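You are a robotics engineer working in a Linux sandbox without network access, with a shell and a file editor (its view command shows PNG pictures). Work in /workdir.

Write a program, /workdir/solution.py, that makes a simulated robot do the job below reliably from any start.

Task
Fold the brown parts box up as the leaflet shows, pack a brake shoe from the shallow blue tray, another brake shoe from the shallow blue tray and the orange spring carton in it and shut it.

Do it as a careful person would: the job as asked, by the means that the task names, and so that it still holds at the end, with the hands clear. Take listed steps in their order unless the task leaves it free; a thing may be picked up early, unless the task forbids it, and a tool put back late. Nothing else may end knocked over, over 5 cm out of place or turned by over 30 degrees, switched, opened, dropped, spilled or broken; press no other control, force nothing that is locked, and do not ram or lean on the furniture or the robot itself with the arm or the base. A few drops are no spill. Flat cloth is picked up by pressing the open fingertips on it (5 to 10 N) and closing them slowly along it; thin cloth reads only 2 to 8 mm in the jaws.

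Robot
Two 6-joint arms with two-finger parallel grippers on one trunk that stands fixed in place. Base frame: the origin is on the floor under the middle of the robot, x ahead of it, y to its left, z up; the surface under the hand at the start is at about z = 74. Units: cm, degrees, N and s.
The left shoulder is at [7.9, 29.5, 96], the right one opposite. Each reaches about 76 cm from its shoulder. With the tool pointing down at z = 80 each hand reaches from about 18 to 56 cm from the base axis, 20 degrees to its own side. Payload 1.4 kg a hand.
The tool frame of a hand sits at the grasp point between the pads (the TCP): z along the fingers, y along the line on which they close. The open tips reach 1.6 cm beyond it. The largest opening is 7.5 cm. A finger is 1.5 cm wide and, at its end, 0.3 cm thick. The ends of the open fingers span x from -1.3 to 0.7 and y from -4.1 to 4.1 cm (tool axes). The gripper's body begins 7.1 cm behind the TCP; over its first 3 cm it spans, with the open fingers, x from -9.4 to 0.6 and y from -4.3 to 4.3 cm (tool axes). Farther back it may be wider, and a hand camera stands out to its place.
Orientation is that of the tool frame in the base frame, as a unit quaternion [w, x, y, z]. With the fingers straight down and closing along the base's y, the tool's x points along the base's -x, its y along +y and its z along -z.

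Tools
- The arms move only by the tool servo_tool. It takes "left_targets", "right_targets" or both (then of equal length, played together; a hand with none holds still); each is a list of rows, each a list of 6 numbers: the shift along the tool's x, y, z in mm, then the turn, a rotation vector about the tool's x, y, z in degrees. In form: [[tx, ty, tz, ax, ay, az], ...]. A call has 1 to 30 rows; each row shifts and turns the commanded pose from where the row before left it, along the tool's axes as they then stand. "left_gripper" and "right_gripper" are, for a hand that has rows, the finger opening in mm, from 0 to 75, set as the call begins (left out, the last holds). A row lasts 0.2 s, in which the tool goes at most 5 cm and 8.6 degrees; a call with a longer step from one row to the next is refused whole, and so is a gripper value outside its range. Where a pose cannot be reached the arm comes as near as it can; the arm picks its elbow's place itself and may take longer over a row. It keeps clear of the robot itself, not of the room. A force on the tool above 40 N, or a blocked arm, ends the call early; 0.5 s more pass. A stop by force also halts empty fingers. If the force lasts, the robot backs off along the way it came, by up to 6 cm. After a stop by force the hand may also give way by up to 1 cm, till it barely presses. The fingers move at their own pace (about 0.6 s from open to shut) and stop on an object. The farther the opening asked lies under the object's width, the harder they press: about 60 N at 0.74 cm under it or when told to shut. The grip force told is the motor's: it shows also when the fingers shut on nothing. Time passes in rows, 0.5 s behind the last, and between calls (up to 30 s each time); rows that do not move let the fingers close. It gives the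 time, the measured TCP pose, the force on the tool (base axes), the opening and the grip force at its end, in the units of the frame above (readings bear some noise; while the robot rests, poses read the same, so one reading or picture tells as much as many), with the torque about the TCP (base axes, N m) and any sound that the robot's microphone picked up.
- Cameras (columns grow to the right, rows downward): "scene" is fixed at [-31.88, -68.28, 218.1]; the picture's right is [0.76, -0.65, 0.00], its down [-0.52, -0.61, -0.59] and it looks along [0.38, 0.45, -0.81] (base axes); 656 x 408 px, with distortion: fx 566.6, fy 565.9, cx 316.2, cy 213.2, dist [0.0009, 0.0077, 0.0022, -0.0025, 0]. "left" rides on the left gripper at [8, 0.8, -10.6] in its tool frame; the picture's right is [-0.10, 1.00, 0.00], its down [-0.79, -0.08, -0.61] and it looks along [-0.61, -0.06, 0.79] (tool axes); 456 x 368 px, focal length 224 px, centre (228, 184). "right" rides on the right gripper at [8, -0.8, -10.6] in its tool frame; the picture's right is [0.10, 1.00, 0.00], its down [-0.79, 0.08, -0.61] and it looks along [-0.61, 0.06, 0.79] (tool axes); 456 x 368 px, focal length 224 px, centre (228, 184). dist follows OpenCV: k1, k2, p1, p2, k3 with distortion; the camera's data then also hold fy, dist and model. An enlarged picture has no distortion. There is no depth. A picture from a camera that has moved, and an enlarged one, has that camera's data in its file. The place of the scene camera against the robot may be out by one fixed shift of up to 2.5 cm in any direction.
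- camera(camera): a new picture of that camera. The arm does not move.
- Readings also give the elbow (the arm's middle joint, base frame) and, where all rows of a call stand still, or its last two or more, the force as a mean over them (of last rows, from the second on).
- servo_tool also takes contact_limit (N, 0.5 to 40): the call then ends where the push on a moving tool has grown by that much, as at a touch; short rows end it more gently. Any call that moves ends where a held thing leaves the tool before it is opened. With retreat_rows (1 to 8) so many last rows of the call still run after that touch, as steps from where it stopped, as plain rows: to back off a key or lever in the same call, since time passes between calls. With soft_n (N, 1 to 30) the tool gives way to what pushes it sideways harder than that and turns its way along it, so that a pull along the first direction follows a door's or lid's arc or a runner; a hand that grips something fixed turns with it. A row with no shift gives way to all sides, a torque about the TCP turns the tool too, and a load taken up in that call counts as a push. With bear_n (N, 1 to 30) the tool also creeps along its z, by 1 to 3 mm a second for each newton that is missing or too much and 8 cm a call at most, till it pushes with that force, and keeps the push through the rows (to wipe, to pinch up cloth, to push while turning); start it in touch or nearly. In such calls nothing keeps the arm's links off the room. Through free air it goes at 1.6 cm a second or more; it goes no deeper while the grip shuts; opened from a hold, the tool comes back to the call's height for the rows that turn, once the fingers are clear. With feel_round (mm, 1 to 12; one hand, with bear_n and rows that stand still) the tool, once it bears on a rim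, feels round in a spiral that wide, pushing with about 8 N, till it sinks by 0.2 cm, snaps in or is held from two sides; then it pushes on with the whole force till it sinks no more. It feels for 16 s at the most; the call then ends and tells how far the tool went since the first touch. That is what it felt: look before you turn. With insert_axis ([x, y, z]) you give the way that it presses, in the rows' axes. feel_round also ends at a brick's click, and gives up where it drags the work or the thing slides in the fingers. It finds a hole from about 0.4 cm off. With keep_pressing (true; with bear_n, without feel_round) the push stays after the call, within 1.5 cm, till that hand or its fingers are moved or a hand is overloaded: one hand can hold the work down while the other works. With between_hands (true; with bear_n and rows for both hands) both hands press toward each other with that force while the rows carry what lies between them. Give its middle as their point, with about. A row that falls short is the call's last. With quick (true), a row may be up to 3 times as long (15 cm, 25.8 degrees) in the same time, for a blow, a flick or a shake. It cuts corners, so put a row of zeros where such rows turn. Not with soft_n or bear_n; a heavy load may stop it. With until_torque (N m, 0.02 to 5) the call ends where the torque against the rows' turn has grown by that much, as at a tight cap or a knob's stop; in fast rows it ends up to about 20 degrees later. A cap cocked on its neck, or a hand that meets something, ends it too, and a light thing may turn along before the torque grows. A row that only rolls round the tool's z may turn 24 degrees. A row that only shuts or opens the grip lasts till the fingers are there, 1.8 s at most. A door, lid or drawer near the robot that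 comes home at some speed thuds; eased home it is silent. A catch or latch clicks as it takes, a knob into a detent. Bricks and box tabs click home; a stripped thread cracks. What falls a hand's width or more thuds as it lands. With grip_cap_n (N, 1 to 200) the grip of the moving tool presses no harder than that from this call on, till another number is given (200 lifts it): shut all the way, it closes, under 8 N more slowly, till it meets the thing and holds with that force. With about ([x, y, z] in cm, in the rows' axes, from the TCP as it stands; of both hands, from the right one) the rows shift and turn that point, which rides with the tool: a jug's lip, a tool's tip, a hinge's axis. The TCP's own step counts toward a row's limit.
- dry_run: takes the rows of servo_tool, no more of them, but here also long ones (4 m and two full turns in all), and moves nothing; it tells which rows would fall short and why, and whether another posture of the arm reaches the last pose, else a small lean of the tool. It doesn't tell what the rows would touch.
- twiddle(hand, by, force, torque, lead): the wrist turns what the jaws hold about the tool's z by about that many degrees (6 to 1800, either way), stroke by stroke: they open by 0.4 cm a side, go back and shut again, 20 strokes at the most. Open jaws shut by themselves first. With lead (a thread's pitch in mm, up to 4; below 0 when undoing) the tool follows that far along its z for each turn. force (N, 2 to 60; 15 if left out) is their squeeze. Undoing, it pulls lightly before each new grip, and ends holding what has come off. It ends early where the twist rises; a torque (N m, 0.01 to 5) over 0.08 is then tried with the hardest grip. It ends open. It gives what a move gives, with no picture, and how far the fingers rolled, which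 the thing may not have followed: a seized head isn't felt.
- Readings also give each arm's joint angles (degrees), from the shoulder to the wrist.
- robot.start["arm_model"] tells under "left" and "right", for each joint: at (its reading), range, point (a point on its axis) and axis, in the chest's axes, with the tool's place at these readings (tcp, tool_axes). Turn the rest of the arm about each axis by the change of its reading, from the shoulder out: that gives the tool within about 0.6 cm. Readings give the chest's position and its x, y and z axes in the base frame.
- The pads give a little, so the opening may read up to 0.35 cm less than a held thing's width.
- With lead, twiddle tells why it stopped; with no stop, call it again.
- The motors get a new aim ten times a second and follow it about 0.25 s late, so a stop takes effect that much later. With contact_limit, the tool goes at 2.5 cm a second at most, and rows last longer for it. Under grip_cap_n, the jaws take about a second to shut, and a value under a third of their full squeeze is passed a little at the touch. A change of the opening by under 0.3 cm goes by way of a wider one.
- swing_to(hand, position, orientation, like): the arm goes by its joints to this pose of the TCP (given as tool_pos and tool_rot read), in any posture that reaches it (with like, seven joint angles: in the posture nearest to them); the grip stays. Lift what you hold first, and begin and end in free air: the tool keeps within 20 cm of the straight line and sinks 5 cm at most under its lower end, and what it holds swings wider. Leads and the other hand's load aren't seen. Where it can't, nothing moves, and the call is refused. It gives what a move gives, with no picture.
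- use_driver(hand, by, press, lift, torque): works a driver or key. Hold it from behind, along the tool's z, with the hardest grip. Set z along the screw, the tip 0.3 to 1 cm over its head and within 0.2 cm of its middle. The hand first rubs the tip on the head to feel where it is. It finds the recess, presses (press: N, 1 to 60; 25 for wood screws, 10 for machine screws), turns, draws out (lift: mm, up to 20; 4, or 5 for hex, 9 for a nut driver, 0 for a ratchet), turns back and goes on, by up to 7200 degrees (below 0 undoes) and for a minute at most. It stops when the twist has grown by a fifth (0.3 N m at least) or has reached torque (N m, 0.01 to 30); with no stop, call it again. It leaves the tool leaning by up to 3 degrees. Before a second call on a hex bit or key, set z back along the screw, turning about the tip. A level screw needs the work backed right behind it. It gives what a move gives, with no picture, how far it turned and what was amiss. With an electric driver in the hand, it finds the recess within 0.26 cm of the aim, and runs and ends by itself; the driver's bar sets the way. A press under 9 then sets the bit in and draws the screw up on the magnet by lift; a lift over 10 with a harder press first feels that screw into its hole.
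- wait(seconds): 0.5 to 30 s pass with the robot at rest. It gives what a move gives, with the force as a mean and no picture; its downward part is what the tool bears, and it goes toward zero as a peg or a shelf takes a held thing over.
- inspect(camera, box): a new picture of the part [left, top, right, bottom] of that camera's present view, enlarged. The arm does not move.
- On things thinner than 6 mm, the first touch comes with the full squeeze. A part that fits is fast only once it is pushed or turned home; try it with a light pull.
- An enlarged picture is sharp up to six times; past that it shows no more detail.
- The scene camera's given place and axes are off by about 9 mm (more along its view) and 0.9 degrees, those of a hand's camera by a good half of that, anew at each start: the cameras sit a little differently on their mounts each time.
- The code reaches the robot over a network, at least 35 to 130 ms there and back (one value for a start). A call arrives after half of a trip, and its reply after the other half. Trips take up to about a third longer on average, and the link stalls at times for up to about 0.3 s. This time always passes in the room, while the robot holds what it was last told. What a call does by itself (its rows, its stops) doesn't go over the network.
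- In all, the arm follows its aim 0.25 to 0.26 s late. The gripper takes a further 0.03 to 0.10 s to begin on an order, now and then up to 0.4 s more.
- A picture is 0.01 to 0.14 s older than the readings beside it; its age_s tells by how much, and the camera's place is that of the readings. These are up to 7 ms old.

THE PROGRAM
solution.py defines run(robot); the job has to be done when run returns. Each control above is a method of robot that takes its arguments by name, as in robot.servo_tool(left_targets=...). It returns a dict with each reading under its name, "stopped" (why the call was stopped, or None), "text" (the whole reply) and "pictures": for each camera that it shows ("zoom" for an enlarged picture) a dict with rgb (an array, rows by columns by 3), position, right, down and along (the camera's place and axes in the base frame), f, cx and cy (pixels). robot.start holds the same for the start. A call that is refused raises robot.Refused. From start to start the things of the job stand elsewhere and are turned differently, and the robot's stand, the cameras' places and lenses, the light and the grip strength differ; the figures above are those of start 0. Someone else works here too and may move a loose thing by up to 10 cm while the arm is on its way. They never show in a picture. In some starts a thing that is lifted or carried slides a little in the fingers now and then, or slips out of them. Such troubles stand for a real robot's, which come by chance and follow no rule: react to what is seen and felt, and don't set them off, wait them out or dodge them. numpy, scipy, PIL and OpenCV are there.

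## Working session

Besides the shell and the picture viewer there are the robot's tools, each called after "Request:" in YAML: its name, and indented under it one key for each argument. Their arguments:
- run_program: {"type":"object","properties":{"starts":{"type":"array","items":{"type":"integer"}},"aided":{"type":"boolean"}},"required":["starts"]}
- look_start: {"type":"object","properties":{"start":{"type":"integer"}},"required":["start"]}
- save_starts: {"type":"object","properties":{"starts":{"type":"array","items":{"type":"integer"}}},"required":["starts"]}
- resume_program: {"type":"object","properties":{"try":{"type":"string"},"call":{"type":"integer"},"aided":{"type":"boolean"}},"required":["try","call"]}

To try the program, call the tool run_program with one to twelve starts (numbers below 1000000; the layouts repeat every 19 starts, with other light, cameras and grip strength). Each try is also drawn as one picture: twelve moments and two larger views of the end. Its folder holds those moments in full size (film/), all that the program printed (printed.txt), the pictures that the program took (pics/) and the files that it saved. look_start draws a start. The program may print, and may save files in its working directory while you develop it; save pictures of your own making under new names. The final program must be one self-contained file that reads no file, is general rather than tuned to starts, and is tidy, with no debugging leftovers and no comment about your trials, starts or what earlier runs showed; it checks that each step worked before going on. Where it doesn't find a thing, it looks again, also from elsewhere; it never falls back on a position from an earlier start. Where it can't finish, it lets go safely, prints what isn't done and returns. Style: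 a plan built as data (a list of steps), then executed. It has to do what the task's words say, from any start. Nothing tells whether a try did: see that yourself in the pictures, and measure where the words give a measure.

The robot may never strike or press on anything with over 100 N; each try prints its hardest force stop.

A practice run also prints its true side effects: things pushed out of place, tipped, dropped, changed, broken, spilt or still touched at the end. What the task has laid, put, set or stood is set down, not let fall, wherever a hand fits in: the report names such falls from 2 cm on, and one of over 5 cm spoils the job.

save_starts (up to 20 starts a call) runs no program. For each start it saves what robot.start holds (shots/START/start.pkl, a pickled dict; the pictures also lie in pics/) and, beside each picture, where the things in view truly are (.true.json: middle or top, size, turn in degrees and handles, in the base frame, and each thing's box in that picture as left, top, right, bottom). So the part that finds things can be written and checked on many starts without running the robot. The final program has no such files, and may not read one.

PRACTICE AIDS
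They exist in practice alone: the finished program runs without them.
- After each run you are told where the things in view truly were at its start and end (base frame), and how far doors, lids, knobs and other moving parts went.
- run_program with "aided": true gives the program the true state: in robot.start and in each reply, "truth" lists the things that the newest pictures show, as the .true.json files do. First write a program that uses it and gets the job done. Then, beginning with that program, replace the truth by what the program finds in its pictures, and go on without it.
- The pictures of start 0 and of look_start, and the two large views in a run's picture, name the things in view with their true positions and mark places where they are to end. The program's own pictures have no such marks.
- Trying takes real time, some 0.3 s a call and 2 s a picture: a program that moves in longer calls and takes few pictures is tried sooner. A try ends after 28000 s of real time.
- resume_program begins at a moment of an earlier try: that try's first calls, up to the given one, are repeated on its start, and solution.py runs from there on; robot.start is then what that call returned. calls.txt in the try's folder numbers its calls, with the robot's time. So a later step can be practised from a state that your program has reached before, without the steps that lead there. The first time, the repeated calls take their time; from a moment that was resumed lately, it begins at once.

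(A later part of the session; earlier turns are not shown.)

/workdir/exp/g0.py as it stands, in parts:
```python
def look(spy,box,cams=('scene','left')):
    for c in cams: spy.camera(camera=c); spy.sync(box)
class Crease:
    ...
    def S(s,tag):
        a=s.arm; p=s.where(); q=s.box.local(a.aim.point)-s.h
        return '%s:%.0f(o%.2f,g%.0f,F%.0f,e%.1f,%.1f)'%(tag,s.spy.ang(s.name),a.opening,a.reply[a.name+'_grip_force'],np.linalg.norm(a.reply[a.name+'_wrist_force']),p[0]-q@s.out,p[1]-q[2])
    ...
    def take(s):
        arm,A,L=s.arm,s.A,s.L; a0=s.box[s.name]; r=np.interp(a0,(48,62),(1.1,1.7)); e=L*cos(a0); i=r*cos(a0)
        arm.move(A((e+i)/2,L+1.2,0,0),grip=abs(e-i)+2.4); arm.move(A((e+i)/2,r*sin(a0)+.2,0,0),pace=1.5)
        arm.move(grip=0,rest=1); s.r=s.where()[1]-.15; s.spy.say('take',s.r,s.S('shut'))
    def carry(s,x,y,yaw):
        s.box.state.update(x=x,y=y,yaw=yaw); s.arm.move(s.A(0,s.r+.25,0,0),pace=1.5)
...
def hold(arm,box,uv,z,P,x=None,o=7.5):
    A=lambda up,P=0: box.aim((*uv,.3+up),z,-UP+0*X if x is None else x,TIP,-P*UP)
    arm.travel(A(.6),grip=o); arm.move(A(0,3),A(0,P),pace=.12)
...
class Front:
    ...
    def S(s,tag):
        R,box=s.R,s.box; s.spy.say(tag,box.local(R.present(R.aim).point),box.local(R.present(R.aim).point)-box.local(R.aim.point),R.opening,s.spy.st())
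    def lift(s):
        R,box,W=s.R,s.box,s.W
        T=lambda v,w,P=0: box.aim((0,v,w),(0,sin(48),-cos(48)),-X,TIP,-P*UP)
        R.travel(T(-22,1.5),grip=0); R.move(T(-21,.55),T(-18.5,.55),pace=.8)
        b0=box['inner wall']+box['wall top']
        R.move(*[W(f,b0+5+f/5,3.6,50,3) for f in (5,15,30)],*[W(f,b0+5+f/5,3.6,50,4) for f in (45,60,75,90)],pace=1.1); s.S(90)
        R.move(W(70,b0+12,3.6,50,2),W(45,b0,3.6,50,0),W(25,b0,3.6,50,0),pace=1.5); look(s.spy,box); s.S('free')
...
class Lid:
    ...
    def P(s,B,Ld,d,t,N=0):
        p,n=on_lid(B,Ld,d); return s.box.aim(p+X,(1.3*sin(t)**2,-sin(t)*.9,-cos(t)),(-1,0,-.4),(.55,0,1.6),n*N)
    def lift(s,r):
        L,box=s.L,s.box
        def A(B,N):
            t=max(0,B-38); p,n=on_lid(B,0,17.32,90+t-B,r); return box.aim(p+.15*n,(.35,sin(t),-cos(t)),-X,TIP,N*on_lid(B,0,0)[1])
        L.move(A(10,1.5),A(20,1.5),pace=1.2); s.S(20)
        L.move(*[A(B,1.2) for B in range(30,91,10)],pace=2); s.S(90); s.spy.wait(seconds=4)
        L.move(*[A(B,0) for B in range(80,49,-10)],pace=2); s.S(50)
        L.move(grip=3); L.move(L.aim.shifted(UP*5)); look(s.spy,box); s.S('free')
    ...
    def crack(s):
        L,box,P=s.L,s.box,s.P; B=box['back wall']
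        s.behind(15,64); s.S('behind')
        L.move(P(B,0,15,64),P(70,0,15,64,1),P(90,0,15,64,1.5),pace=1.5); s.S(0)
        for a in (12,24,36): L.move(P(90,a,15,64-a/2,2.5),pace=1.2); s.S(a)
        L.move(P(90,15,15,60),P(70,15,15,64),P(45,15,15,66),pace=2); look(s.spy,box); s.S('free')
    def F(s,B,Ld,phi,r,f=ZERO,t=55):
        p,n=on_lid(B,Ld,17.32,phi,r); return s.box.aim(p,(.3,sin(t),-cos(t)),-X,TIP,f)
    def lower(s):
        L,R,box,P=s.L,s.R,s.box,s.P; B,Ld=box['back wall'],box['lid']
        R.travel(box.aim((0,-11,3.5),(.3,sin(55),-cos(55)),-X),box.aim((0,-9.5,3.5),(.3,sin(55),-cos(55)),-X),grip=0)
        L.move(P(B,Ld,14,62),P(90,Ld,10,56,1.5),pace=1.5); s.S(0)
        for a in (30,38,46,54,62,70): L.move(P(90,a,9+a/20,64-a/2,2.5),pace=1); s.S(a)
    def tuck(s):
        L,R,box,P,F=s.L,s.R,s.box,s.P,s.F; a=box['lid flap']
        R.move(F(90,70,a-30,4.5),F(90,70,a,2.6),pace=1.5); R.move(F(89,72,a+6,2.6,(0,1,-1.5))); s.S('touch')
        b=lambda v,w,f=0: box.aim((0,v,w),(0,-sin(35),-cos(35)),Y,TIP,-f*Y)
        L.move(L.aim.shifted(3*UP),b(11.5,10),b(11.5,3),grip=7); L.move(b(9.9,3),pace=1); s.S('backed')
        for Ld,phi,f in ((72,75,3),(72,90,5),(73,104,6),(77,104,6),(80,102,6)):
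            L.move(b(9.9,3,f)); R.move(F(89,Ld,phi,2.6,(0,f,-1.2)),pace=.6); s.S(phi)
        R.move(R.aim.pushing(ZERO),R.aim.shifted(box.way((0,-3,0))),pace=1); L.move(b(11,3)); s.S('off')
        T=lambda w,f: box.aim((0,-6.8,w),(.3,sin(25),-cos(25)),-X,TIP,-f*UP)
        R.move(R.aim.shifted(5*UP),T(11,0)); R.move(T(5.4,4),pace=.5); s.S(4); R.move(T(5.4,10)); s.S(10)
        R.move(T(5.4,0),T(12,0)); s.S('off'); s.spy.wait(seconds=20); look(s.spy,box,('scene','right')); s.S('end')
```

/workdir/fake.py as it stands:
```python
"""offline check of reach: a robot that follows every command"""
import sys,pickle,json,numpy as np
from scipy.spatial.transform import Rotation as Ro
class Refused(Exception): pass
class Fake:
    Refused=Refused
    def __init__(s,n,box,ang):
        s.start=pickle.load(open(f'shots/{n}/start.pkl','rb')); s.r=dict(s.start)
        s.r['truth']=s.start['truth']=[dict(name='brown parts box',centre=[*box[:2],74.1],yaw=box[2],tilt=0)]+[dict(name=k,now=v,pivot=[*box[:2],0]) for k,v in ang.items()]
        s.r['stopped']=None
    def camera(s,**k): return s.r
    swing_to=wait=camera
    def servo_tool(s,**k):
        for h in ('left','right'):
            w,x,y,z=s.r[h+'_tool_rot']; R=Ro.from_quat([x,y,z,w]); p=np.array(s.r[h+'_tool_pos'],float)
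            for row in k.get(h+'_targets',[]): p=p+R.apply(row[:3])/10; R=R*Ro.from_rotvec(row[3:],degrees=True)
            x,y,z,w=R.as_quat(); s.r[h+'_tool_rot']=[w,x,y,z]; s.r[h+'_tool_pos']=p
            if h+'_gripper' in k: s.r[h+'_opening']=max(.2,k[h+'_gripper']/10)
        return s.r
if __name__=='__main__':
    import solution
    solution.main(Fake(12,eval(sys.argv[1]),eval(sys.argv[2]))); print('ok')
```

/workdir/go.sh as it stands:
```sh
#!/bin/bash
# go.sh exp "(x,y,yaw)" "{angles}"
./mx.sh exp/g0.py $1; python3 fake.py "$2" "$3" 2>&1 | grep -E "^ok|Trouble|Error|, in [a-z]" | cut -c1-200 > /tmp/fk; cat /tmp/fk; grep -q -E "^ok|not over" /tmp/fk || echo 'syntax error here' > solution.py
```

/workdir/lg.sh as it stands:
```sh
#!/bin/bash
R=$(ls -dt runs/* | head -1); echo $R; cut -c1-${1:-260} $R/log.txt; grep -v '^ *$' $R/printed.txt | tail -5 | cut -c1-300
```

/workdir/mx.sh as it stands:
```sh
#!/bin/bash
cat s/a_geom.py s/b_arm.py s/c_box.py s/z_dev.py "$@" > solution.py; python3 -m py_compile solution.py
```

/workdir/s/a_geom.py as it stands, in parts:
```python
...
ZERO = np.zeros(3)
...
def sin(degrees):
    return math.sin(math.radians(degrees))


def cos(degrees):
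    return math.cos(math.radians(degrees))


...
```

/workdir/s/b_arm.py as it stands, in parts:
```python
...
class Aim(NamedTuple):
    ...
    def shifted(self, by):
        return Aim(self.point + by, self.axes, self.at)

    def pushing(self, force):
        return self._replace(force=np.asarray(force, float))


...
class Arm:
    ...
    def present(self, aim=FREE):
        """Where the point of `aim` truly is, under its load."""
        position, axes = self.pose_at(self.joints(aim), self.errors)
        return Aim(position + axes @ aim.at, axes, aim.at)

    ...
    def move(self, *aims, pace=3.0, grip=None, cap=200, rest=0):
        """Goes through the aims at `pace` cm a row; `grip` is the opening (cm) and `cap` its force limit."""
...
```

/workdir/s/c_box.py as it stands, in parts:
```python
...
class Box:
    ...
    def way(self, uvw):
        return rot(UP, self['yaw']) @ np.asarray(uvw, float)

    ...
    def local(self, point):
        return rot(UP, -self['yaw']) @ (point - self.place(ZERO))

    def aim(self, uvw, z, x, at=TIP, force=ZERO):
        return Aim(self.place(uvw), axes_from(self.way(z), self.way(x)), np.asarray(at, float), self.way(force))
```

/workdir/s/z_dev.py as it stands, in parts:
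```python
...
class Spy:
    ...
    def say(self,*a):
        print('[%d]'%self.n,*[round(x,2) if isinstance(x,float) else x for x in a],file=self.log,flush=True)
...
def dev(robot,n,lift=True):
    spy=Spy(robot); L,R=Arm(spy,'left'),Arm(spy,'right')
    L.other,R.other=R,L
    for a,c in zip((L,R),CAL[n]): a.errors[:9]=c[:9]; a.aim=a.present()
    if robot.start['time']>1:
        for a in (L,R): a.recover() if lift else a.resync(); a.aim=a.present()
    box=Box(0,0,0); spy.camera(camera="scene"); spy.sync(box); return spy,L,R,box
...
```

Request:
resume_program:
  try: "074_start12"
  call: 366
  aided: true

```text
start 12: the program ran to its end; ended at 871 s after 101 calls; force stops 0; side effects: kit box lid is still touched; picture: runs/076_start12/film.png
truly, at the start (base frame, cm): brown parts box middle [33.1, 17.9, 74.1], turned -4.0 degrees; brake shoe middle [37.2, -21.4, 75.4], turned 109.0 degrees; brown parts box inside top [33.1, 18.1, 74.3], turned -4.0 degrees; brake shoe middle [46.3, -18.7, 75.4], turned 102.0 degrees; orange spring carton middle [55.4, -16.1, 75.4], turned 102.0 degrees; green t-shirt middle [35.5, -53.3, 79.3], its own corners (two of the hem, then the upper outer ends) [[42.1, -52.4, 74.6], [40.9, -49.8, 74.5], [44.2, -53.5, 74.5], [37.7, -42.7, 79.8]], the middle of its top edge [32.3, -49.6, 84.7], 11% lying open; brown parts box front wall middle [32.4, 6.2, 74.1], turned to -0.0 degrees (shut 90.0, open 0.0); large white tub middle [48.5, -54.0, 78.2], turned -90.0 degrees; brown parts box wall top middle [32.2, 3.3, 74.1], turned to -0.0 degrees (shut 90.0, open 0.0); brown parts box inner wall middle [32.0, 0.5, 74.1], turned to -0.0 degrees (shut 90.0, open 0.0); brown parts box left side middle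 [20.9, 18.7, 74.1], turned to 0.0 degrees (shut 90.0, open 0.0); brown parts box right front ear middle [44.5, 5.4, 74.1], turned to -0.0 degrees (shut 90.0, open 0.0); brown parts box right side middle [45.3, 17.1, 74.1], turned to 0.0 degrees (shut 90.0, open 0.0); brown parts box back wall middle [33.9, 29.6, 74.1], turned to -0.0 degrees (shut 90.0, open 0.0); red t-shirt middle [59.3, -53.4, 79.3], its own corners (two of the hem, then the upper outer ends) [[58.4, -46.9, 74.6], [55.8, -48.1, 74.5], [59.5, -44.8, 74.5], [48.7, -51.3, 79.8]], the middle of its top edge [55.6, -56.7, 84.7], 11% lying open; brown parts box left back ear middle [21.7, 30.4, 74.1], turned to 0.0 degrees (shut 90.0, open 0.0)
truly, at the end (base frame, cm): brown parts box middle [34.2, 10.2, 74.1], turned -2.0 degrees; brake shoe middle [37.2, -21.4, 75.4], turned 109.0 degrees; brown parts box inside top [34.2, 10.4, 74.3], turned -2.0 degrees; brake shoe middle [46.3, -18.7, 75.4], turned 102.0 degrees; orange spring carton middle [55.4, -16.1, 75.4], turned 102.0 degrees; brown parts box back wall middle [34.5, 21.0, 76.1], turned to 50.6 degrees (shut 90.0, open 0.0); brown parts box lid middle [34.5, 22.5, 86.8], turned to 40.5 degrees (shut 90.0, open 0.0); brown parts box wall top middle [33.9, 1.4, 79.3], turned to 82.6 degrees (shut 90.0, open 0.0); brown parts box right back ear middle [41.3, 19.0, 76.8], turned to 88.3 degrees (shut 90.0, open 0.0); brown parts box left back ear middle [27.6, 19.4, 76.8], turned to 86.6 degrees (shut 90.0, open 0.0); brown parts box inner wall middle [33.9, 1.8, 76.8], turned to 96.5 degrees (shut 90.0, open 0.0); brown parts box front wall middle [33.9, 1.1, 76.7], turned to 89.5 degrees (shut 90.0, open 0.0); brown parts box right lid wing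 middle [43.6, 20.2, 87.1], turned to 90.4 degrees (shut 90.0, open 0.0); brown parts box right side middle [43.9, 10.0, 76.7], turned to 88.8 degrees (shut 90.0, open 0.0); brown parts box left side middle [24.5, 10.5, 76.7], turned to 88.8 degrees (shut 90.0, open 0.0); brown parts box left lid wing middle [25.2, 20.7, 87.1], turned to 89.8 degrees (shut 90.0, open 0.0)
truly, parts that move: brown parts box front wall turns from 90 (shut) to 0 (open) degrees: -0 at the start, -0 to 89.5 on the way, 89.5 at the end; brown parts box wall top turns from 90 (shut) to 0 (open) degrees: -0 at the start, -0 to 83.2 on the way, 82.6 at the end; brown parts box inner wall turns from 90 (shut) to 0 (open) degrees: -0 at the start, -0 to 96.5 on the way, 96.5 at the end; brown parts box left side turns from 90 (shut) to 0 (open) degrees: 0 at the start, 0 to 88.9 on the way, 88.8 at the end; brown parts box right front ear turns from 90 (shut) to 0 (open) degrees: -0 at the start, -0 to -0 on the way, -0 at the end; brown parts box right side turns from 90 (shut) to 0 (open) degrees: 0 at the start, 0 to 88.9 on the way, 88.8 at the end; brown parts box back wall turns from 90 (shut) to 0 (open) degrees: -0 at the start, -0.4 to 90.5 on the way, 50.6 at the end; brown parts box left back ear turns from 90 (shut) to 0 (open) degrees: 0 at the start, 0 to 90 on the way, 86.6 at the end
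```

```bash
cd /workdir && ./lg.sh 220 | sed -E 's/ (lbe|rbe|lfe|rfe|FW|WT|IW|LS|RS)\??=[0-9-]+//g'
```

```text
runs/076_start12
[23] lid flap touch:2(o4.11,g1,F3,e-0.1,0.0) sq:1(o4.07,g14,F16,e-0.3,-0.0) 50:54(o3.88,g12,F14,e-0.3,0.3) 96.2 -> 24.4 96.2
[23] [35.8, 19.4, 74.2] -7.0 t0 rw=90 flap=24 lw=90
[34] lid flap touch:26(o3.76,g2,F6,e-0.2,0.0) sq:26(o3.72,g8,F14,e-0.2,-0.0) 50:81(o3.46,g8,F15,e-0.3,0.3) 96.2 -> 40.3 96.2
[34] [35.8, 19.2, 74.1] -7.0 t0 rw=90 flap=40 lw=90
[39] gather 0.07 shut:86(o0.26,g31,F3,e-0.6,0.0) seat:91(o0.19,g58,F6,e0.8,0.3)
[42]   -> [36.2, 18.5, 74.2] -5.0 t0 rw=90 flap=48 lw=90
[45] take 1.67 shut:89(o0.21,g58,F5,e0.2,0.8)
[49] 20 [30.35  9.8 ] [0.87 0.12 0.31] 1.0 [1.64 0.7 ] [-0.07  0.14  0.4 ] 11.0 [34.5, 15.2, 74.1] -3.0 t0 rw?=90 LID=11 flap=67 BW=12 lw=90
[50] 90 [ 7.8  23.77] [ 0.79 -0.03  0.16] 4.0 [1.64 0.7 ] [-0.07  0.14  0.4 ] 11.0 [34.4, 15.4, 74.3] -2.0 t1 rw?=90 LID=12 flap=48 BW=82 lw=90
[52] 50 [23.36 19.34] [0.5  0.14 0.37] 3.0 [1.64 0.7 ] [-0.07  0.14  0.4 ] 11.0 [34.4, 15.4, 74.1] -2.0 t0 rw?=90 LID=2 flap=50 BW=50 lw=90
[56] free [22.72 23.99] [-0.06 -0.04  0.02] 1.0 [1.2 0.7] [-0.06  0.15  0.4 ] 11.0 [34.4, 15.4, 74.1] -2.0 t0 rw?=90 flap=51 BW=32 lw?=90
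[57] behind [27.42  8.45] [ 0.02  0.04 -0.07] 2.0 [1.2 0.7] [-0.06  0.15  0.4 ] 11.0 [34.4, 15.4, 74.1] -2.0 t0 rw?=90 flap=51 BW=33 lw?=90
[58] 0 [ 8.96 20.28] [-0.27 -0.34  0.02] 2.0 [1.2 0.7] [-0.06  0.15  0.4 ] 11.0 [34.4, 15.4, 74.1] -2.0 t0 rw?=90 LID=7 flap=51 BW=89 lw?=90
[59] 12 [ 5.68 20.02] [-0.44 -0.49  0.06] 3.0 [1.2 0.7] [-0.06  0.15  0.4 ] 11.0 [34.4, 15.4, 74.1] -2.0 t0 rw?=90 LID=16 flap=51 BW=90 lw?=90
[60] 24 [ 2.83 18.8 ] [-0.55 -0.35 -0.22] 2.0 [1.2 0.7] [-0.06  0.15  0.4 ] 11.0 [34.4, 15.4, 74.1] -2.0 t0 rw=90 LID=28 flap=24 BW=90 lw?=90
[61] 36 [ 0.95 17.87] [-0.18  0.49  0.39] 13.0 [1.2 0.7] [-0.06  0.15  0.4 ] 11.0 [34.8, 15.2, 74.1] -1.0 t0 rw=90 LID=34 flap=-33 BW=90 lw?=90
[64] free [20.56 16.56] [-0.02 -0.02 -0.12] 1.0 [1.41 0.7 ] [-0.06  0.15  0.4 ] 11.0 [34.8, 15.2, 74.1] -1.0 t0 rw=90 LID=14 flap=-5 BW=50 lw=90
[68] CHECKPOINT
[70] 0 [ 6.55 14.95] [-0.26 -0.26 -0.04] 2.0 [-9.57  3.46] [ 0.09 -0.07 -0.04] 2.0 [34.8, 15.3, 74.2] -1.0 t0 rw=90 LID=22 flap=-5 BW=89 lw=90
[71] 30 [ 3.76 14.25] [-0.41 -0.27 -0.18] 2.0 [-9.57  3.46] [ 0.09 -0.07 -0.04] 2.0 [34.7, 15.4, 74.5] -1.0 t2 rw=90 LID=34 flap=-5 BW=90 lw=90
[72] 38 [ 2.38 13.66] [-0.45 -0.18 -0.28] 3.0 [-9.57  3.46] [ 0.09 -0.07 -0.04] 2.0 [34.7, 15.4, 74.7] -1.0 t4 rw=90 LID=41 flap=-5 BW=90 lw=90
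[73] 46 [ 1.04 12.82] [-0.49 -0.09 -0.4 ] 5.0 [-9.57  3.46] [ 0.09 -0.07 -0.04] 2.0 [34.7, 15.5, 75.0] -1.0 t5 rw=90 LID=49 flap=-5 BW=90 lw=90
[74] 54 [ 0.08 11.66] [-0.43  0.31 -0.6 ] 3.0 [-9.57  3.46] [ 0.09 -0.07 -0.04] 2.0 [34.7, 15.5, 75.1] -1.0 t6 rw=90 LID=57 flap=-5 BW=90 lw=90
[75] 62 [-1.06 10.47] [-0.41  0.41 -0.61] 3.0 [-9.57  3.46] [ 0.09 -0.07 -0.04] 2.0 [34.9, 15.3, 74.2] -2.0 t1 rw=90 LID=63 flap=-5 BW=90 lw=90
[76] 70 [-2.1   9.08] [-0.42  0.45 -0.59] 5.0 [-9.57  3.46] [ 0.09 -0.07 -0.04] 2.0 [34.9, 15.2, 74.1] -2.0 t0 rw=90 LID=72 flap=-4 BW=90 lw=90
[80] touch [-2.09  9.08] [-0.42  0.44 -0.59] 5.0 [-10.06  10.9 ] [-0.29 -0.49 -0.93] 3.0 [34.9, 15.2, 74.1] -2.0 t0 rw=90 LID=72 flap=-10 BW=90 lw=90
[82] backed [9.95 2.89] [-0.14  0.05 -0.11] 2.0 [-10.06  10.9 ] [-0.29 -0.49 -0.93] 3.0 [34.4, 12.7, 74.1] -3.0 t0 rw=90 LID=46 flap=-4 BW=62 lw=90
[84] 75 [8.75 3.22] [-0.24 -1.15  0.22] 2.0 [-8.33  8.95] [-0.29  0.38  0.13] 2.0 [34.4, 11.9, 74.1] -1.0 t0 rw=90 LID=44 flap=-4 BW=61 lw=90
[86] 90 [7.91 3.55] [-0.39 -1.99  0.55] 1.0 [-6.99  9.43] [-0.41  1.13  0.94] 2.0 [34.3, 11.0, 74.1] -2.0 t0 rw=90 LID=43 flap=-4 BW=60 lw=90
[88] 104 [7.55 3.71] [-0.47 -2.35  0.71] 4.0 [-6.25  9.33] [-0.38  1.31  1.3 ] 1.0 [34.2, 10.3, 74.1] -2.0 t0 rw=90 LID=42 flap=-4 BW=59 lw=90
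[90] 104 [7.43 3.75] [-0.5  -2.47  0.75] 1.0 [-6.32  8.22] [-0.34  1.39  1.37] 2.0 [34.2, 10.3, 74.1] -2.0 t0 rw=90 LID=42 flap=-4 BW=59 lw=90
[92] 102 [7.43 3.75] [-0.49 -2.47  0.75] 1.0 [-6.52  7.31] [-0.41  1.35  1.35] 2.0 [34.2, 10.3, 74.1] -2.0 t0 rw=90 LID=42 flap=-4 BW=59 lw=90
[94] off [10.99  2.97] [-0.   -0.01 -0.03] 2.0 [-10.9    5.92] [-0.11 -0.03 -0.04] 1.0 [34.2, 10.3, 74.1] -2.0 t0 rw=90 LID=41 flap=-4 BW=51 lw=90
[96] 4 [10.99  2.97] [-0.   -0.01 -0.03] 2.0 [-8.67  3.43] [-1.08 -1.87 -1.97] 1.0 [34.2, 10.3, 74.1] -2.0 t0 rw=90 LID=41 flap=-4 BW=51 lw=90
[97] 10 [10.99  2.97] [-0.   -0.01 -0.03] 2.0 [-10.63   1.5 ] [-2.39 -3.83 -3.9 ] 2.0 [34.2, 10.2, 74.1] -2.0 t0 rw=90 LID=41 flap=-4 BW=51 lw=90
[98] off [10.99  2.97] [-0.   -0.01 -0.03] 2.0 [-6.83 11.86] [-0.06 -0.03 -0.14] 2.0 [34.2, 10.2, 74.1] -2.0 t0 rw=90 LID=40 flap=-4 BW=51 lw=90
[101] end [16.    2.97] [-0.   -0.01 -0.03] 2.0 [-1.82 11.86] [-0.06 -0.03 -0.14] 2.0 [34.2, 10.2, 74.1] -2.0 t0 rw=90 LID=40 flap?=-4 BW=51 lw=90
```

```bash
cd /workdir && sed -i 's/for a in (12,24,36): L.move(P(90,a,15/for a in (14,): L.move(P(90,a,15/; s/L.move(P(90,15,15,60),P(70,15,15,64),P(45,15,15,66)/L.move(P(90,3,15,60),P(70,3,15,64),P(42,3,15,66)/' exp/g0.py && cat > exp/h9.py <<'E'
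def main(robot):
    spy,L,R,box=dev(robot,12); look(spy,box)
    c=Crease(spy,L,box,'lid flap',0*X,-X,-X,54); c.lean=.35*X; c.take(); c.carry(33,15,-4)
    hold(R,box,(0,1),(0.3,sin(34),-cos(34)),10,x=-X,o=0)
    D=Lid(spy,L,R,box); D.lift(c.r); D.crack(); R.move(R.aim.pushing(ZERO),R.aim.shifted(-R.aim.axes[:,2]*12)); look(spy,box,('scene','left','right'))
    spy.say('CHECKPOINT')
    D.lower(); look(spy,box,('scene','right'))
    if box['lid']>60: D.tuck()
E
./go.sh exp/h9.py "(33.7,14.2,-3)" "{'lid':6,'lid flap':51,'back wall':49}"
```

```text
ok
```

Request:
resume_program:
  try: "076_start12"
  call: 408
  aided: true

```text
start 12: the program ran to its end; ended at 875 s after 66 calls; force stops 0; side effects: kit box lid is still touched; picture: runs/077_start12/film.png
truly, at the start (base frame, cm): brown parts box middle [33.1, 17.9, 74.1], turned -4.0 degrees; brake shoe middle [37.2, -21.4, 75.4], turned 109.0 degrees; brown parts box inside top [33.1, 18.1, 74.3], turned -4.0 degrees; brake shoe middle [46.3, -18.7, 75.4], turned 102.0 degrees; orange spring carton middle [55.4, -16.1, 75.4], turned 102.0 degrees; green t-shirt middle [35.5, -53.3, 79.3], its own corners (two of the hem, then the upper outer ends) [[42.1, -52.4, 74.6], [40.9, -49.8, 74.5], [44.2, -53.5, 74.5], [37.7, -42.7, 79.8]], the middle of its top edge [32.3, -49.6, 84.7], 11% lying open; brown parts box front wall middle [32.4, 6.2, 74.1], turned to -0.0 degrees (shut 90.0, open 0.0); large white tub middle [48.5, -54.0, 78.2], turned -90.0 degrees; brown parts box wall top middle [32.2, 3.3, 74.1], turned to -0.0 degrees (shut 90.0, open 0.0); brown parts box inner wall middle [32.0, 0.5, 74.1], turned to -0.0 degrees (shut 90.0, open 0.0); brown parts box left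 side middle [20.9, 18.7, 74.1], turned to 0.0 degrees (shut 90.0, open 0.0); brown parts box right front ear middle [44.5, 5.4, 74.1], turned to -0.0 degrees (shut 90.0, open 0.0); brown parts box right side middle [45.3, 17.1, 74.1], turned to 0.0 degrees (shut 90.0, open 0.0); brown parts box back wall middle [33.9, 29.6, 74.1], turned to -0.0 degrees (shut 90.0, open 0.0); red t-shirt middle [59.3, -53.4, 79.3], its own corners (two of the hem, then the upper outer ends) [[58.4, -46.9, 74.6], [55.8, -48.1, 74.5], [59.5, -44.8, 74.5], [48.7, -51.3, 79.8]], the middle of its top edge [55.6, -56.7, 84.7], 11% lying open; brown parts box left back ear middle [21.7, 30.4, 74.1], turned to 0.0 degrees (shut 90.0, open 0.0)
truly, at the end (base frame, cm): brown parts box middle [34.2, 10.6, 74.1], turned -2.0 degrees; brake shoe middle [37.2, -21.4, 75.4], turned 109.0 degrees; brown parts box inside top [34.2, 10.8, 74.3], turned -2.0 degrees; brake shoe middle [46.3, -18.7, 75.4], turned 102.0 degrees; orange spring carton middle [55.4, -16.1, 75.4], turned 102.0 degrees; brown parts box back wall middle [34.6, 21.3, 76.2], turned to 51.2 degrees (shut 90.0, open 0.0); brown parts box lid middle [34.7, 22.6, 86.8], turned to 40.7 degrees (shut 90.0, open 0.0); brown parts box wall top middle [33.8, 1.7, 79.3], turned to 82.6 degrees (shut 90.0, open 0.0); brown parts box right back ear middle [41.4, 19.2, 76.8], turned to 88.2 degrees (shut 90.0, open 0.0); brown parts box left back ear middle [27.7, 19.9, 76.8], turned to 86.6 degrees (shut 90.0, open 0.0); brown parts box inner wall middle [33.8, 2.1, 76.8], turned to 96.5 degrees (shut 90.0, open 0.0); brown parts box front wall middle [33.8, 1.4, 76.7], turned to 89.5 degrees (shut 90.0, open 0.0); brown parts box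 left side middle [24.5, 11.0, 76.7], turned to 88.8 degrees (shut 90.0, open 0.0); brown parts box right lid wing middle [43.8, 20.2, 87.1], turned to 90.4 degrees (shut 90.0, open 0.0); brown parts box left lid wing middle [25.4, 21.0, 87.1], turned to 89.8 degrees (shut 90.0, open 0.0); brown parts box right side middle [43.9, 10.2, 76.7], turned to 88.8 degrees (shut 90.0, open 0.0)
truly, parts that move: brown parts box front wall turns from 90 (shut) to 0 (open) degrees: -0 at the start, -0 to 89.5 on the way, 89.5 at the end; brown parts box wall top turns from 90 (shut) to 0 (open) degrees: -0 at the start, -0 to 83 on the way, 82.6 at the end; brown parts box inner wall turns from 90 (shut) to 0 (open) degrees: -0 at the start, -0 to 96.5 on the way, 96.5 at the end; brown parts box left side turns from 90 (shut) to 0 (open) degrees: 0 at the start, 0 to 88.8 on the way, 88.8 at the end; brown parts box right front ear turns from 90 (shut) to 0 (open) degrees: -0 at the start, -0 to -0 on the way, -0 at the end; brown parts box right side turns from 90 (shut) to 0 (open) degrees: 0 at the start, 0 to 88.8 on the way, 88.8 at the end; brown parts box back wall turns from 90 (shut) to 0 (open) degrees: -0 at the start, -0 to 90.5 on the way, 51.2 at the end; brown parts box left back ear turns from 90 (shut) to 0 (open) degrees: 0 at the start, 0 to 90.1 on the way, 86.6 at the end
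```

```bash
cd /workdir && ./lg.sh 220 | sed -E 's/ (lbe|rbe|lfe|rfe|FW|WT|IW|LS|RS|rw|lw)\??=[0-9-]+//g' | tail -n +8
```

```text
[25] 0 [ 8.97 20.33] [-0.27 -0.33  0.07] 1.0 [0.49 0.69] [-0.24  0.03  0.39] 10.0 [34.2, 15.5, 74.1] -2.0 t0 flap=51 LID=7 BW=89
[26] 14 [ 5.12 19.91] [-0.47 -0.55  0.06] 2.0 [0.49 0.69] [-0.24  0.03  0.39] 10.0 [34.2, 15.5, 74.1] -2.0 t0 flap=51 LID=19 BW=90
[29] free [23.62 13.96] [-0.05 -0.04 -0.11] 2.0 [0.49 0.69] [-0.24  0.03  0.39] 10.0 [34.2, 15.5, 74.1] -2.0 t0 flap=51 LID=5 BW=46
[33] CHECKPOINT
[35] 0 [ 8.08 15.25] [-0.25 -0.34  0.02] 3.0 [-9.53  3.56] [ 0.08 -0.03  0.06] 4.0 [34.1, 15.5, 74.3] -2.0 t1 flap=51 LID=12 BW=90
[36] 30 [ 3.79 14.48] [-0.33 -0.24  0.05] 3.0 [-9.53  3.56] [ 0.08 -0.03  0.06] 4.0 [34.2, 15.7, 74.9] -2.0 t5 flap=51 LID=32 BW=90
[37] 38 [ 2.36 13.81] [-0.41 -0.2  -0.13] 1.0 [-9.53  3.56] [ 0.08 -0.03  0.06] 4.0 [34.1, 15.8, 75.1] -2.0 t6 flap=51 LID=40 BW=90
[38] 46 [ 1.09 12.96] [-0.4  -0.03 -0.26] 2.0 [-9.53  3.56] [ 0.08 -0.03  0.06] 4.0 [34.1, 15.8, 75.4] -2.0 t8 flap=51 LID=48 BW=90
[39] 54 [ 0.12 11.83] [-0.31  0.34 -0.43] 3.0 [-9.53  3.56] [ 0.08 -0.03  0.06] 4.0 [34.2, 15.8, 75.3] -3.0 t7 flap=51 LID=57 BW=90
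[40] 62 [-1.1  10.61] [-0.37  0.37 -0.46] 2.0 [-9.53  3.56] [ 0.08 -0.03  0.06] 4.0 [34.3, 15.5, 74.3] -3.0 t1 flap=51 LID=63 BW=90
[41] 70 [-2.06  9.2 ] [-0.39  0.49 -0.48] 2.0 [-9.53  3.56] [ 0.08 -0.03  0.06] 4.0 [34.4, 15.4, 74.1] -4.0 t0 flap=51 LID=72 BW=90
[45] touch [-2.06  9.2 ] [-0.4   0.47 -0.48] 2.0 [-10.46   7.64] [-0.39 -1.18 -1.78] 3.0 [34.4, 15.4, 74.1] -4.0 t0 flap=62 LID=71 BW=90
[47] backed [9.96 2.92] [-0.08  0.06 -0.08] 2.0 [-10.46   7.64] [-0.39 -1.18 -1.78] 3.0 [34.5, 13.2, 74.1] -3.0 t0 flap=50 LID=48 BW=61
[49] 75 [8.75 3.32] [-0.28 -1.15  0.32] 2.0 [-8.25  9.15] [-0.16  0.46  0.33] 3.0 [34.3, 12.0, 74.1] -3.0 t0 flap=50 LID=45 BW=60
[51] 90 [7.94 3.63] [-0.38 -1.96  0.63] 2.0 [-7.04  9.5 ] [-0.3   1.09  1.01] 3.0 [34.2, 11.1, 74.1] -3.0 t0 flap=50 LID=43 BW=60
[53] 104 [7.55 3.73] [-0.5  -2.35  0.73] 1.0 [-6.13  9.42] [-0.39  1.43  1.39] 1.0 [34.2, 10.7, 74.1] -2.0 t0 flap=50 LID=43 BW=59
[55] 104 [7.55 3.73] [-0.49 -2.35  0.73] 2.0 [-6.29  8.34] [-0.3   1.42  1.49] 1.0 [34.2, 10.7, 74.1] -2.0 t0 flap=50 LID=43 BW=59
[57] 102 [7.54 3.74] [-0.49 -2.36  0.74] 1.0 [-6.41  7.32] [-0.39  1.46  1.36] 1.0 [34.2, 10.7, 74.1] -2.0 t0 flap=50 LID=43 BW=59
[59] off [10.93  3.11] [ 0.03 -0.07  0.11] 1.0 [-10.86   5.88] [-0.14  0.01 -0.08] 2.0 [34.2, 10.6, 74.1] -2.0 t0 flap=50 LID=41 BW=51
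[61] 4 [10.93  3.11] [ 0.03 -0.07  0.11] 1.0 [-8.72  3.42] [-1.11 -1.92 -1.98] 3.0 [34.2, 10.6, 74.1] -2.0 t0 flap=50 LID=41 BW=51
[62] 10 [10.93  3.11] [ 0.03 -0.07  0.11] 1.0 [-10.55   1.6 ] [-2.12 -3.75 -3.8 ] 3.0 [34.2, 10.6, 74.1] -2.0 t0 flap=50 LID=41 BW=51
[63] off [10.93  3.11] [ 0.03 -0.07  0.11] 1.0 [-6.87 11.88] [ 0.   -0.07 -0.12] 0.0 [34.2, 10.6, 74.1] -2.0 t0 flap=50 LID=41 BW=51
[66] end [15.73  3.11] [ 0.02 -0.07  0.11] 1.0 [-2.06 11.88] [ 0.   -0.07 -0.12] 0.0 [34.2, 10.6, 74.1] -2.0 t0 flap?=50 LID=41 BW=51
```

```bash
cd /workdir && sed -i 's/R.move(F(90,70,a-30,4.5),F(90,70,a,2.6),pace=1.5)/R.move(R.aim.shifted(box.way((0,-4,1))),R.aim.shifted(box.way((0,-4,8))),F(90,70,a-30,3.5),F(90,70,a,2.6),pace=1.5)/' exp/g0.py && cat > exp/h9.py <<'E'
def main(robot):
    spy,L,R,box=dev(robot,12,False); look(spy,box); box['back wall']=46
    D=Lid(spy,L,R,box); L.move(D.P(42,3,15,64),grip=0)
    D.lower(); look(spy,box,('scene','right'))
    if box['lid']>60 or box['lid']==6: D.tuck()
E
./go.sh exp/h9.py "(33.7,14.2,-3)" "{'lid':6,'lid flap':51,'back wall':49}"
```

```text
ok
```

Request:
resume_program:
  try: "077_start12"
  call: 441
  aided: true

```text
start 12: the program ran to its end; ended at 879 s after 39 calls; force stops 0; side effects: kit box lid is still touched; picture: runs/078_start12/film.png
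truly, at the start (base frame, cm): brown parts box middle [33.1, 17.9, 74.1], turned -4.0 degrees; brake shoe middle [37.2, -21.4, 75.4], turned 109.0 degrees; brown parts box inside top [33.1, 18.1, 74.3], turned -4.0 degrees; brake shoe middle [46.3, -18.7, 75.4], turned 102.0 degrees; orange spring carton middle [55.4, -16.1, 75.4], turned 102.0 degrees; green t-shirt middle [35.5, -53.3, 79.3], its own corners (two of the hem, then the upper outer ends) [[42.1, -52.4, 74.6], [40.9, -49.8, 74.5], [44.2, -53.5, 74.5], [37.7, -42.7, 79.8]], the middle of its top edge [32.3, -49.6, 84.7], 11% lying open; brown parts box front wall middle [32.4, 6.2, 74.1], turned to -0.0 degrees (shut 90.0, open 0.0); large white tub middle [48.5, -54.0, 78.2], turned -90.0 degrees; brown parts box wall top middle [32.2, 3.3, 74.1], turned to -0.0 degrees (shut 90.0, open 0.0); brown parts box inner wall middle [32.0, 0.5, 74.1], turned to -0.0 degrees (shut 90.0, open 0.0); brown parts box left side middle [20.9, 18.7, 74.1], turned to 0.0 degrees (shut 90.0, open 0.0); brown parts box right front ear middle [44.5, 5.4, 74.1], turned to -0.0 degrees (shut 90.0, open 0.0); brown parts box right side middle [45.3, 17.1, 74.1], turned to 0.0 degrees (shut 90.0, open 0.0); brown parts box back wall middle [33.9, 29.6, 74.1], turned to -0.0 degrees (shut 90.0, open 0.0); red t-shirt middle [59.3, -53.4, 79.3], its own corners (two of the hem, then the upper outer ends) [[58.4, -46.9, 74.6], [55.8, -48.1, 74.5], [59.5, -44.8, 74.5], [48.7, -51.3, 79.8]], the middle of its top edge [55.6, -56.7, 84.7], 11% lying open; brown parts box left back ear middle [21.7, 30.4, 74.1], turned to 0.0 degrees (shut 90.0, open 0.0)
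truly, at the end (base frame, cm): brown parts box middle [34.1, 11.0, 74.1], turned -3.0 degrees; brake shoe middle [37.2, -21.4, 75.4], turned 109.0 degrees; brown parts box inside top [34.1, 11.2, 74.3], turned -3.0 degrees; brake shoe middle [46.3, -18.7, 75.4], turned 102.0 degrees; orange spring carton middle [55.4, -16.1, 75.4], turned 102.0 degrees; brown parts box back wall middle [34.7, 21.8, 76.1], turned to 51.1 degrees (shut 90.0, open 0.0); brown parts box lid middle [34.7, 22.6, 86.8], turned to 43.5 degrees (shut 90.0, open 0.0); brown parts box wall top middle [33.7, 2.2, 79.3], turned to 82.6 degrees (shut 90.0, open 0.0); brown parts box left back ear middle [27.7, 20.3, 76.8], turned to 86.6 degrees (shut 90.0, open 0.0); brown parts box right back ear middle [41.4, 19.5, 76.8], turned to 88.7 degrees (shut 90.0, open 0.0); brown parts box inner wall middle [33.7, 2.5, 76.8], turned to 96.5 degrees (shut 90.0, open 0.0); brown parts box front wall middle [33.7, 1.8, 76.7], turned to 89.5 degrees (shut 90.0, open 0.0); brown parts box left side middle [24.4, 11.5, 76.7], turned to 88.8 degrees (shut 90.0, open 0.0); brown parts box right lid wing middle [43.8, 20.2, 86.9], turned to 90.4 degrees (shut 90.0, open 0.0); brown parts box left lid wing middle [25.4, 21.1, 86.9], turned to 89.8 degrees (shut 90.0, open 0.0); brown parts box lid flap middle [34.6, 20.0, 96.1], turned to 65.7 degrees (shut 90.0, open 0.0)
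truly, parts that move: brown parts box front wall turns from 90 (shut) to 0 (open) degrees: -0 at the start, -0 to 89.5 on the way, 89.5 at the end; brown parts box wall top turns from 90 (shut) to 0 (open) degrees: -0 at the start, -0 to 82.9 on the way, 82.6 at the end; brown parts box inner wall turns from 90 (shut) to 0 (open) degrees: -0 at the start, -0 to 96.5 on the way, 96.5 at the end; brown parts box left side turns from 90 (shut) to 0 (open) degrees: 0 at the start, 0 to 88.8 on the way, 88.8 at the end; brown parts box right front ear turns from 90 (shut) to 0 (open) degrees: -0 at the start, -0 to -0 on the way, -0 at the end; brown parts box right side turns from 90 (shut) to 0 (open) degrees: 0 at the start, 0 to 88.8 on the way, 88.8 at the end; brown parts box back wall turns from 90 (shut) to 0 (open) degrees: -0 at the start, -0 to 90.5 on the way, 51.1 at the end; brown parts box left back ear turns from 90 (shut) to 0 (open) degrees: 0 at the start, 0 to 90.1 on the way, 86.6 at the end
```

```bash
cd /workdir && ./lg.sh 220 | sed -E 's/ (lbe|rbe|lfe|rfe|FW|WT|IW|LS|RS|rw|lw)\??=[0-9-]+//g' | tail -n +8
```

```text
[14] 70 [-2.1   9.12] [-0.41  0.44 -0.56] 3.0 [-9.57  3.47] [-0.03 -0.07 -0.03] 2.0 [34.3, 15.4, 74.1] -4.0 t0 flap=51 LID=71 BW=90
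[18] touch [-2.1   9.12] [-0.42  0.43 -0.56] 3.0 [-9.34  9.16] [ 0.02 -0.05 -0.26] 3.0 [34.3, 15.7, 74.1] -4.0 t0 flap=51 LID=74 BW=90
[20] backed [9.99 2.9 ] [-0.15  0.09 -0.1 ] 5.0 [-9.34  9.16] [ 0.02 -0.05 -0.26] 3.0 [34.3, 15.6, 74.2] -4.0 t0 flap=55 LID=74 BW=90
[22] 75 [9.57 2.99] [-0.46 -0.33 -0.01] 2.0 [-8.99  8.54] [ 0.05 -0.27 -0.28] 4.0 [34.2, 15.3, 74.2] -3.0 t1 flap=77 LID=74 BW=90
[24] 90 [9.5 3. ] [-0.41 -0.4   0.  ] 5.0 [-8.27  8.38] [ 0.08 -0.15 -0.11] 7.0 [34.2, 15.2, 74.2] -3.0 t1 flap=101 LID=73 BW=90
[26] 104 [9.49 3.02] [-0.43 -0.41  0.02] 6.0 [-6.84  8.75] [0.03 0.73 0.72] 6.0 [34.3, 15.0, 74.3] -3.0 t1 flap=123 LID=65 BW=89
[28] 104 [9.26 3.12] [-0.39 -0.64  0.12] 4.0 [-6.43  8.26] [0.12 1.29 1.41] 2.0 [34.1, 11.2, 74.1] -3.0 t0 flap=66 LID=44 BW=59
[30] 102 [7.99 3.56] [-0.28 -1.91  0.56] 1.0 [-6.69  7.24] [-0.15  1.17  1.27] 3.0 [34.1, 11.1, 74.1] -3.0 t0 flap=66 LID=44 BW=59
[32] off [10.92  3.05] [-0.   -0.08  0.05] 1.0 [-10.96   5.89] [-0.15 -0.1  -0.07] 3.0 [34.1, 11.1, 74.1] -3.0 t0 flap=66 LID=44 BW=51
[34] 4 [10.92  3.05] [-0.   -0.08  0.05] 1.0 [-8.6   3.43] [-1.07 -1.8  -1.97] 1.0 [34.1, 11.1, 74.1] -3.0 t0 flap=66 LID=44 BW=51
[35] 10 [10.92  3.05] [-0.   -0.08  0.05] 1.0 [-10.23   1.87] [-1.97 -3.43 -3.53] 3.0 [34.1, 11.0, 74.1] -3.0 t0 flap=66 LID=44 BW=51
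[36] off [10.92  3.05] [-0.   -0.08  0.05] 1.0 [-6.86 11.8 ] [-0.06 -0.06 -0.2 ] 2.0 [34.1, 11.0, 74.1] -3.0 t0 flap=66 LID=44 BW=51
[39] end [15.32  3.05] [-0.   -0.08  0.05] 1.0 [-2.45 11.8 ] [-0.06 -0.06 -0.2 ] 2.0 [34.1, 11.0, 74.1] -3.0 t0 flap=66 LID=44 BW=51
```

```bash
cd /workdir && python3 - <<'E'
s=open('exp/g0.py').read()
a=s.index("        for Ld,phi,f in ((72,75,3)"); b=s.index("        R.move(R.aim.pushing(ZERO),R.aim.shifted(box.way((0,-3,0)))")
s=s[:a]+'''        off=lambda a: box.local(a.present(a.aim).point)-box.local(a.aim.point)
        L.move(b(9.85,3,1.5)); R.move(F(90,73,78,2.4,(0,1.5,-1.2)),pace=.6); s.S(78)
        for f in np.arange(2.5,8,.6):
            L.move(b(9.85,3,f-.7)); R.move(F(90,74,102,2.4,(0,f,-1)),pace=.6); s.S(f)
            if off(R)[1]-off(L)[1]>-.1: break
        R.move(F(90,78,102,2.4,(0,f,-1.2)),F(90,81,102,2.4,(0,f,-2)),pace=.5); s.S('down')
'''+s[b:]
open('exp/g0.py','w').write(s)
E
./go.sh exp/h9.py "(33.7,14.2,-3)" "{'lid':6,'lid flap':51,'back wall':49}"
```

```text
ok
```

Request:
resume_program:
  try: "077_start12"
  call: 441
  aided: true

```text
start 12: the program ran to its end; ended at 872 s after 52 calls; force stops 1, the hardest at 40 N; side effects: kit box front is still touched; kit box back is still touched; picture: runs/079_start12/film.png
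truly, at the start (base frame, cm): brown parts box middle [33.1, 17.9, 74.1], turned -4.0 degrees; brake shoe middle [37.2, -21.4, 75.4], turned 109.0 degrees; brown parts box inside top [33.1, 18.1, 74.3], turned -4.0 degrees; brake shoe middle [46.3, -18.7, 75.4], turned 102.0 degrees; orange spring carton middle [55.4, -16.1, 75.4], turned 102.0 degrees; green t-shirt middle [35.5, -53.3, 79.3], its own corners (two of the hem, then the upper outer ends) [[42.1, -52.4, 74.6], [40.9, -49.8, 74.5], [44.2, -53.5, 74.5], [37.7, -42.7, 79.8]], the middle of its top edge [32.3, -49.6, 84.7], 11% lying open; brown parts box front wall middle [32.4, 6.2, 74.1], turned to -0.0 degrees (shut 90.0, open 0.0); large white tub middle [48.5, -54.0, 78.2], turned -90.0 degrees; brown parts box wall top middle [32.2, 3.3, 74.1], turned to -0.0 degrees (shut 90.0, open 0.0); brown parts box inner wall middle [32.0, 0.5, 74.1], turned to -0.0 degrees (shut 90.0, open 0.0); brown parts box left side middle [20.9, 18.7, 74.1], turned to 0.0 degrees (shut 90.0, open 0.0); brown parts box right front ear middle [44.5, 5.4, 74.1], turned to -0.0 degrees (shut 90.0, open 0.0); brown parts box right side middle [45.3, 17.1, 74.1], turned to 0.0 degrees (shut 90.0, open 0.0); brown parts box back wall middle [33.9, 29.6, 74.1], turned to -0.0 degrees (shut 90.0, open 0.0); red t-shirt middle [59.3, -53.4, 79.3], its own corners (two of the hem, then the upper outer ends) [[58.4, -46.9, 74.6], [55.8, -48.1, 74.5], [59.5, -44.8, 74.5], [48.7, -51.3, 79.8]], the middle of its top edge [55.6, -56.7, 84.7], 11% lying open; brown parts box left back ear middle [21.7, 30.4, 74.1], turned to 0.0 degrees (shut 90.0, open 0.0)
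truly, at the end (base frame, cm): brown parts box middle [34.2, 15.2, 75.8], turned -3.0 degrees; brake shoe middle [37.2, -21.4, 75.4], turned 109.0 degrees; brown parts box inside top [34.2, 15.4, 76.0], turned -3.0 degrees; brake shoe middle [46.3, -18.7, 75.4], turned 102.0 degrees; orange spring carton middle [55.4, -16.1, 75.4], turned 102.0 degrees; brown parts box back wall middle [34.7, 25.1, 76.7], turned to 78.8 degrees (shut 90.0, open 0.0); brown parts box wall top middle [33.9, 7.4, 82.4], turned to 78.7 degrees (shut 90.0, open 0.0); brown parts box front wall middle [33.9, 6.6, 79.9], turned to 89.6 degrees (shut 90.0, open 0.0); brown parts box inner wall middle [33.9, 7.3, 80.0], turned to 100.4 degrees (shut 90.0, open 0.0); brown parts box right back ear middle [41.5, 24.0, 76.8], turned to 88.7 degrees (shut 90.0, open 0.0); brown parts box left back ear middle [27.9, 24.7, 77.0], turned to 88.7 degrees (shut 90.0, open 0.0); brown parts box lid middle [34.7, 21.8, 86.6], turned to 50.0 degrees (shut 90.0, open 0.0); brown parts box right lid wing middle [43.8, 19.5, 85.8], turned to 90.4 degrees (shut 90.0, open 0.0); brown parts box left side middle [24.6, 16.1, 78.5], turned to 88.9 degrees (shut 90.0, open 0.0); brown parts box right side middle [44.0, 15.1, 78.2], turned to 88.9 degrees (shut 90.0, open 0.0); brown parts box lid flap middle [34.5, 15.6, 94.5], turned to 51.6 degrees (shut 90.0, open 0.0)
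truly, parts that move: brown parts box front wall turns from 90 (shut) to 0 (open) degrees: -0 at the start, -0 to 90.5 on the way, 89.6 at the end; brown parts box wall top turns from 90 (shut) to 0 (open) degrees: -0 at the start, -0 to 82.8 on the way, 78.7 at the end; brown parts box inner wall turns from 90 (shut) to 0 (open) degrees: -0 at the start, -0 to 100.4 on the way, 100.4 at the end; brown parts box left side turns from 90 (shut) to 0 (open) degrees: 0 at the start, 0 to 88.9 on the way, 88.9 at the end; brown parts box right front ear turns from 90 (shut) to 0 (open) degrees: -0 at the start, -0 to -0 on the way, -0 at the end; brown parts box right side turns from 90 (shut) to 0 (open) degrees: 0 at the start, 0 to 88.9 on the way, 88.9 at the end; brown parts box back wall turns from 90 (shut) to 0 (open) degrees: -0 at the start, -0 to 90.5 on the way, 78.8 at the end; brown parts box left back ear turns from 90 (shut) to 0 (open) degrees: 0 at the start, 0 to 90.1 on the way, 88.7 at the end
```

```bash
cd /workdir && ./lg.sh 220 | sed -E 's/ (lbe|rbe|lfe|rfe|FW|WT|IW|LS|RS|rw|lw)\??=[0-9-]+//g' | tail -n +9
```

```text
[18] touch [-2.12  9.13] [-0.45  0.41 -0.55] 3.0 [-9.37  9.17] [ 0.08 -0.09 -0.26] 1.0 [34.3, 15.6, 74.1] -3.0 t0 flap=51 LID=74 BW=90
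[20] backed [9.98 2.98] [-0.17  0.08 -0.02] 2.0 [-9.37  9.17] [ 0.08 -0.09 -0.26] 1.0 [34.3, 15.6, 74.2] -4.0 t0 flap=52 LID=74 BW=90
[22] 78 [9.84 2.99] [-0.31 -0.01 -0.01] 3.0 [-9.25  7.71] [ 0.04 -0.55 -0.59] 5.0 [34.2, 15.4, 74.2] -3.0 t0 flap=67 LID=77 BW=90
[24] 2.5 [9.82 3.  ] [-0.28 -0.03 -0.  ] 3.0 [-8.69  7.28] [ 0.31 -0.88 -0.37] 9.0 [34.4, 15.7, 74.1] -2.0 t0 flap=77 LID=77 BW=90
[26] 3.1 [10.02  2.96] [-0.22  0.17 -0.04] 7.0 [-8.62  7.28] [ 0.33 -0.8  -0.37] 10.0 [34.4, 15.7, 74.1] -2.0 t0 flap=77 LID=77 BW=90
[28] 3.7 [10.09  2.94] [-0.24  0.24 -0.06] 7.0 [-8.57  7.29] [ 0.34 -0.76 -0.36] 10.0 [34.4, 15.8, 74.1] -2.0 t0 flap=77 LID=77 BW=90
[30] 4.3 [10.15  2.96] [-0.24  0.3  -0.04] 6.0 [-8.55  7.29] [ 0.36 -0.73 -0.36] 9.0 [34.5, 15.8, 74.1] -2.0 t0 flap=77 LID=77 BW=90
[32] 4.9 [10.18  2.95] [-0.26  0.33 -0.05] 6.0 [-8.45  7.26] [ 0.38 -0.64 -0.39] 11.0 [34.5, 15.9, 74.1] -2.0 t0 flap=78 LID=77 BW=90
[34] 5.5 [10.25  2.95] [-0.25  0.4  -0.05] 8.0 [-8.44  7.34] [ 0.4  -0.62 -0.31] 9.0 [34.5, 15.9, 74.1] -2.0 t0 flap=78 LID=77 BW=90
[36] 6.1 [10.27  2.95] [-0.24  0.42 -0.05] 8.0 [-8.38  7.33] [ 0.4  -0.56 -0.32] 11.0 [34.5, 15.9, 74.1] -2.0 t0 flap=79 LID=77 BW=90
[38] 6.7 [10.28  2.94] [-0.24  0.43 -0.06] 7.0 [-8.38  7.32] [ 0.42 -0.56 -0.33] 11.0 [34.5, 15.9, 74.1] -2.0 t0 flap=79 LID=77 BW=90
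[40] 7.3 [10.28  2.94] [-0.23  0.43 -0.06] 9.0 [-8.36  7.34] [ 0.42 -0.55 -0.31] 12.0 [34.5, 15.9, 74.1] -2.0 t0 flap=79 LID=77 BW=90
[42] 7.9 [10.29  2.94] [-0.23  0.44 -0.06] 8.0 [-8.34  7.37] [ 0.42 -0.52 -0.29] 12.0 [34.5, 16.0, 74.1] -2.0 t0 flap=79 LID=77 BW=90
[43] down [10.29  2.94] [-0.23  0.44 -0.06] 8.0 [-7.95  7.12] [0.7  0.03 1.56] 20.0 [34.8, 16.3, 74.1] -1.0 t0 flap=78 LID=77 BW=90
[45] off [11.02  2.92] [ 0.08  0.02 -0.08] 0.0 [-11.     5.98] [ 0.48 -0.02  0.42] 3.0 [34.3, 14.2, 74.1] -2.0 t0 flap=59 LID=83 BW=90
[47] 4 [11.02  2.92] [ 0.08  0.02 -0.08] 0.0 [-8.19  6.46] [-0.09 -1.39  1.06] 18.0 [34.3, 16.3, 74.1] -3.0 t0 flap=76 LID=81 BW=86
[48]    call servo_tool stopped in row 3 (right hand): the force on the tool passed its limit at 40 N (the readings are from after the stop); the commande [32.6, 5.83, 80.07] [1.0, -0.6, -1.2] 0.0 [34.3, 15.5, 74.2] -2.0
TROUBLE the right arm was halted: stopped in row 3 (right hand): the force on the tool passed its limit at 40 N (the readings are from after the stop); the commanded pose is now the measured one [('run', 441), ('main', 6
```

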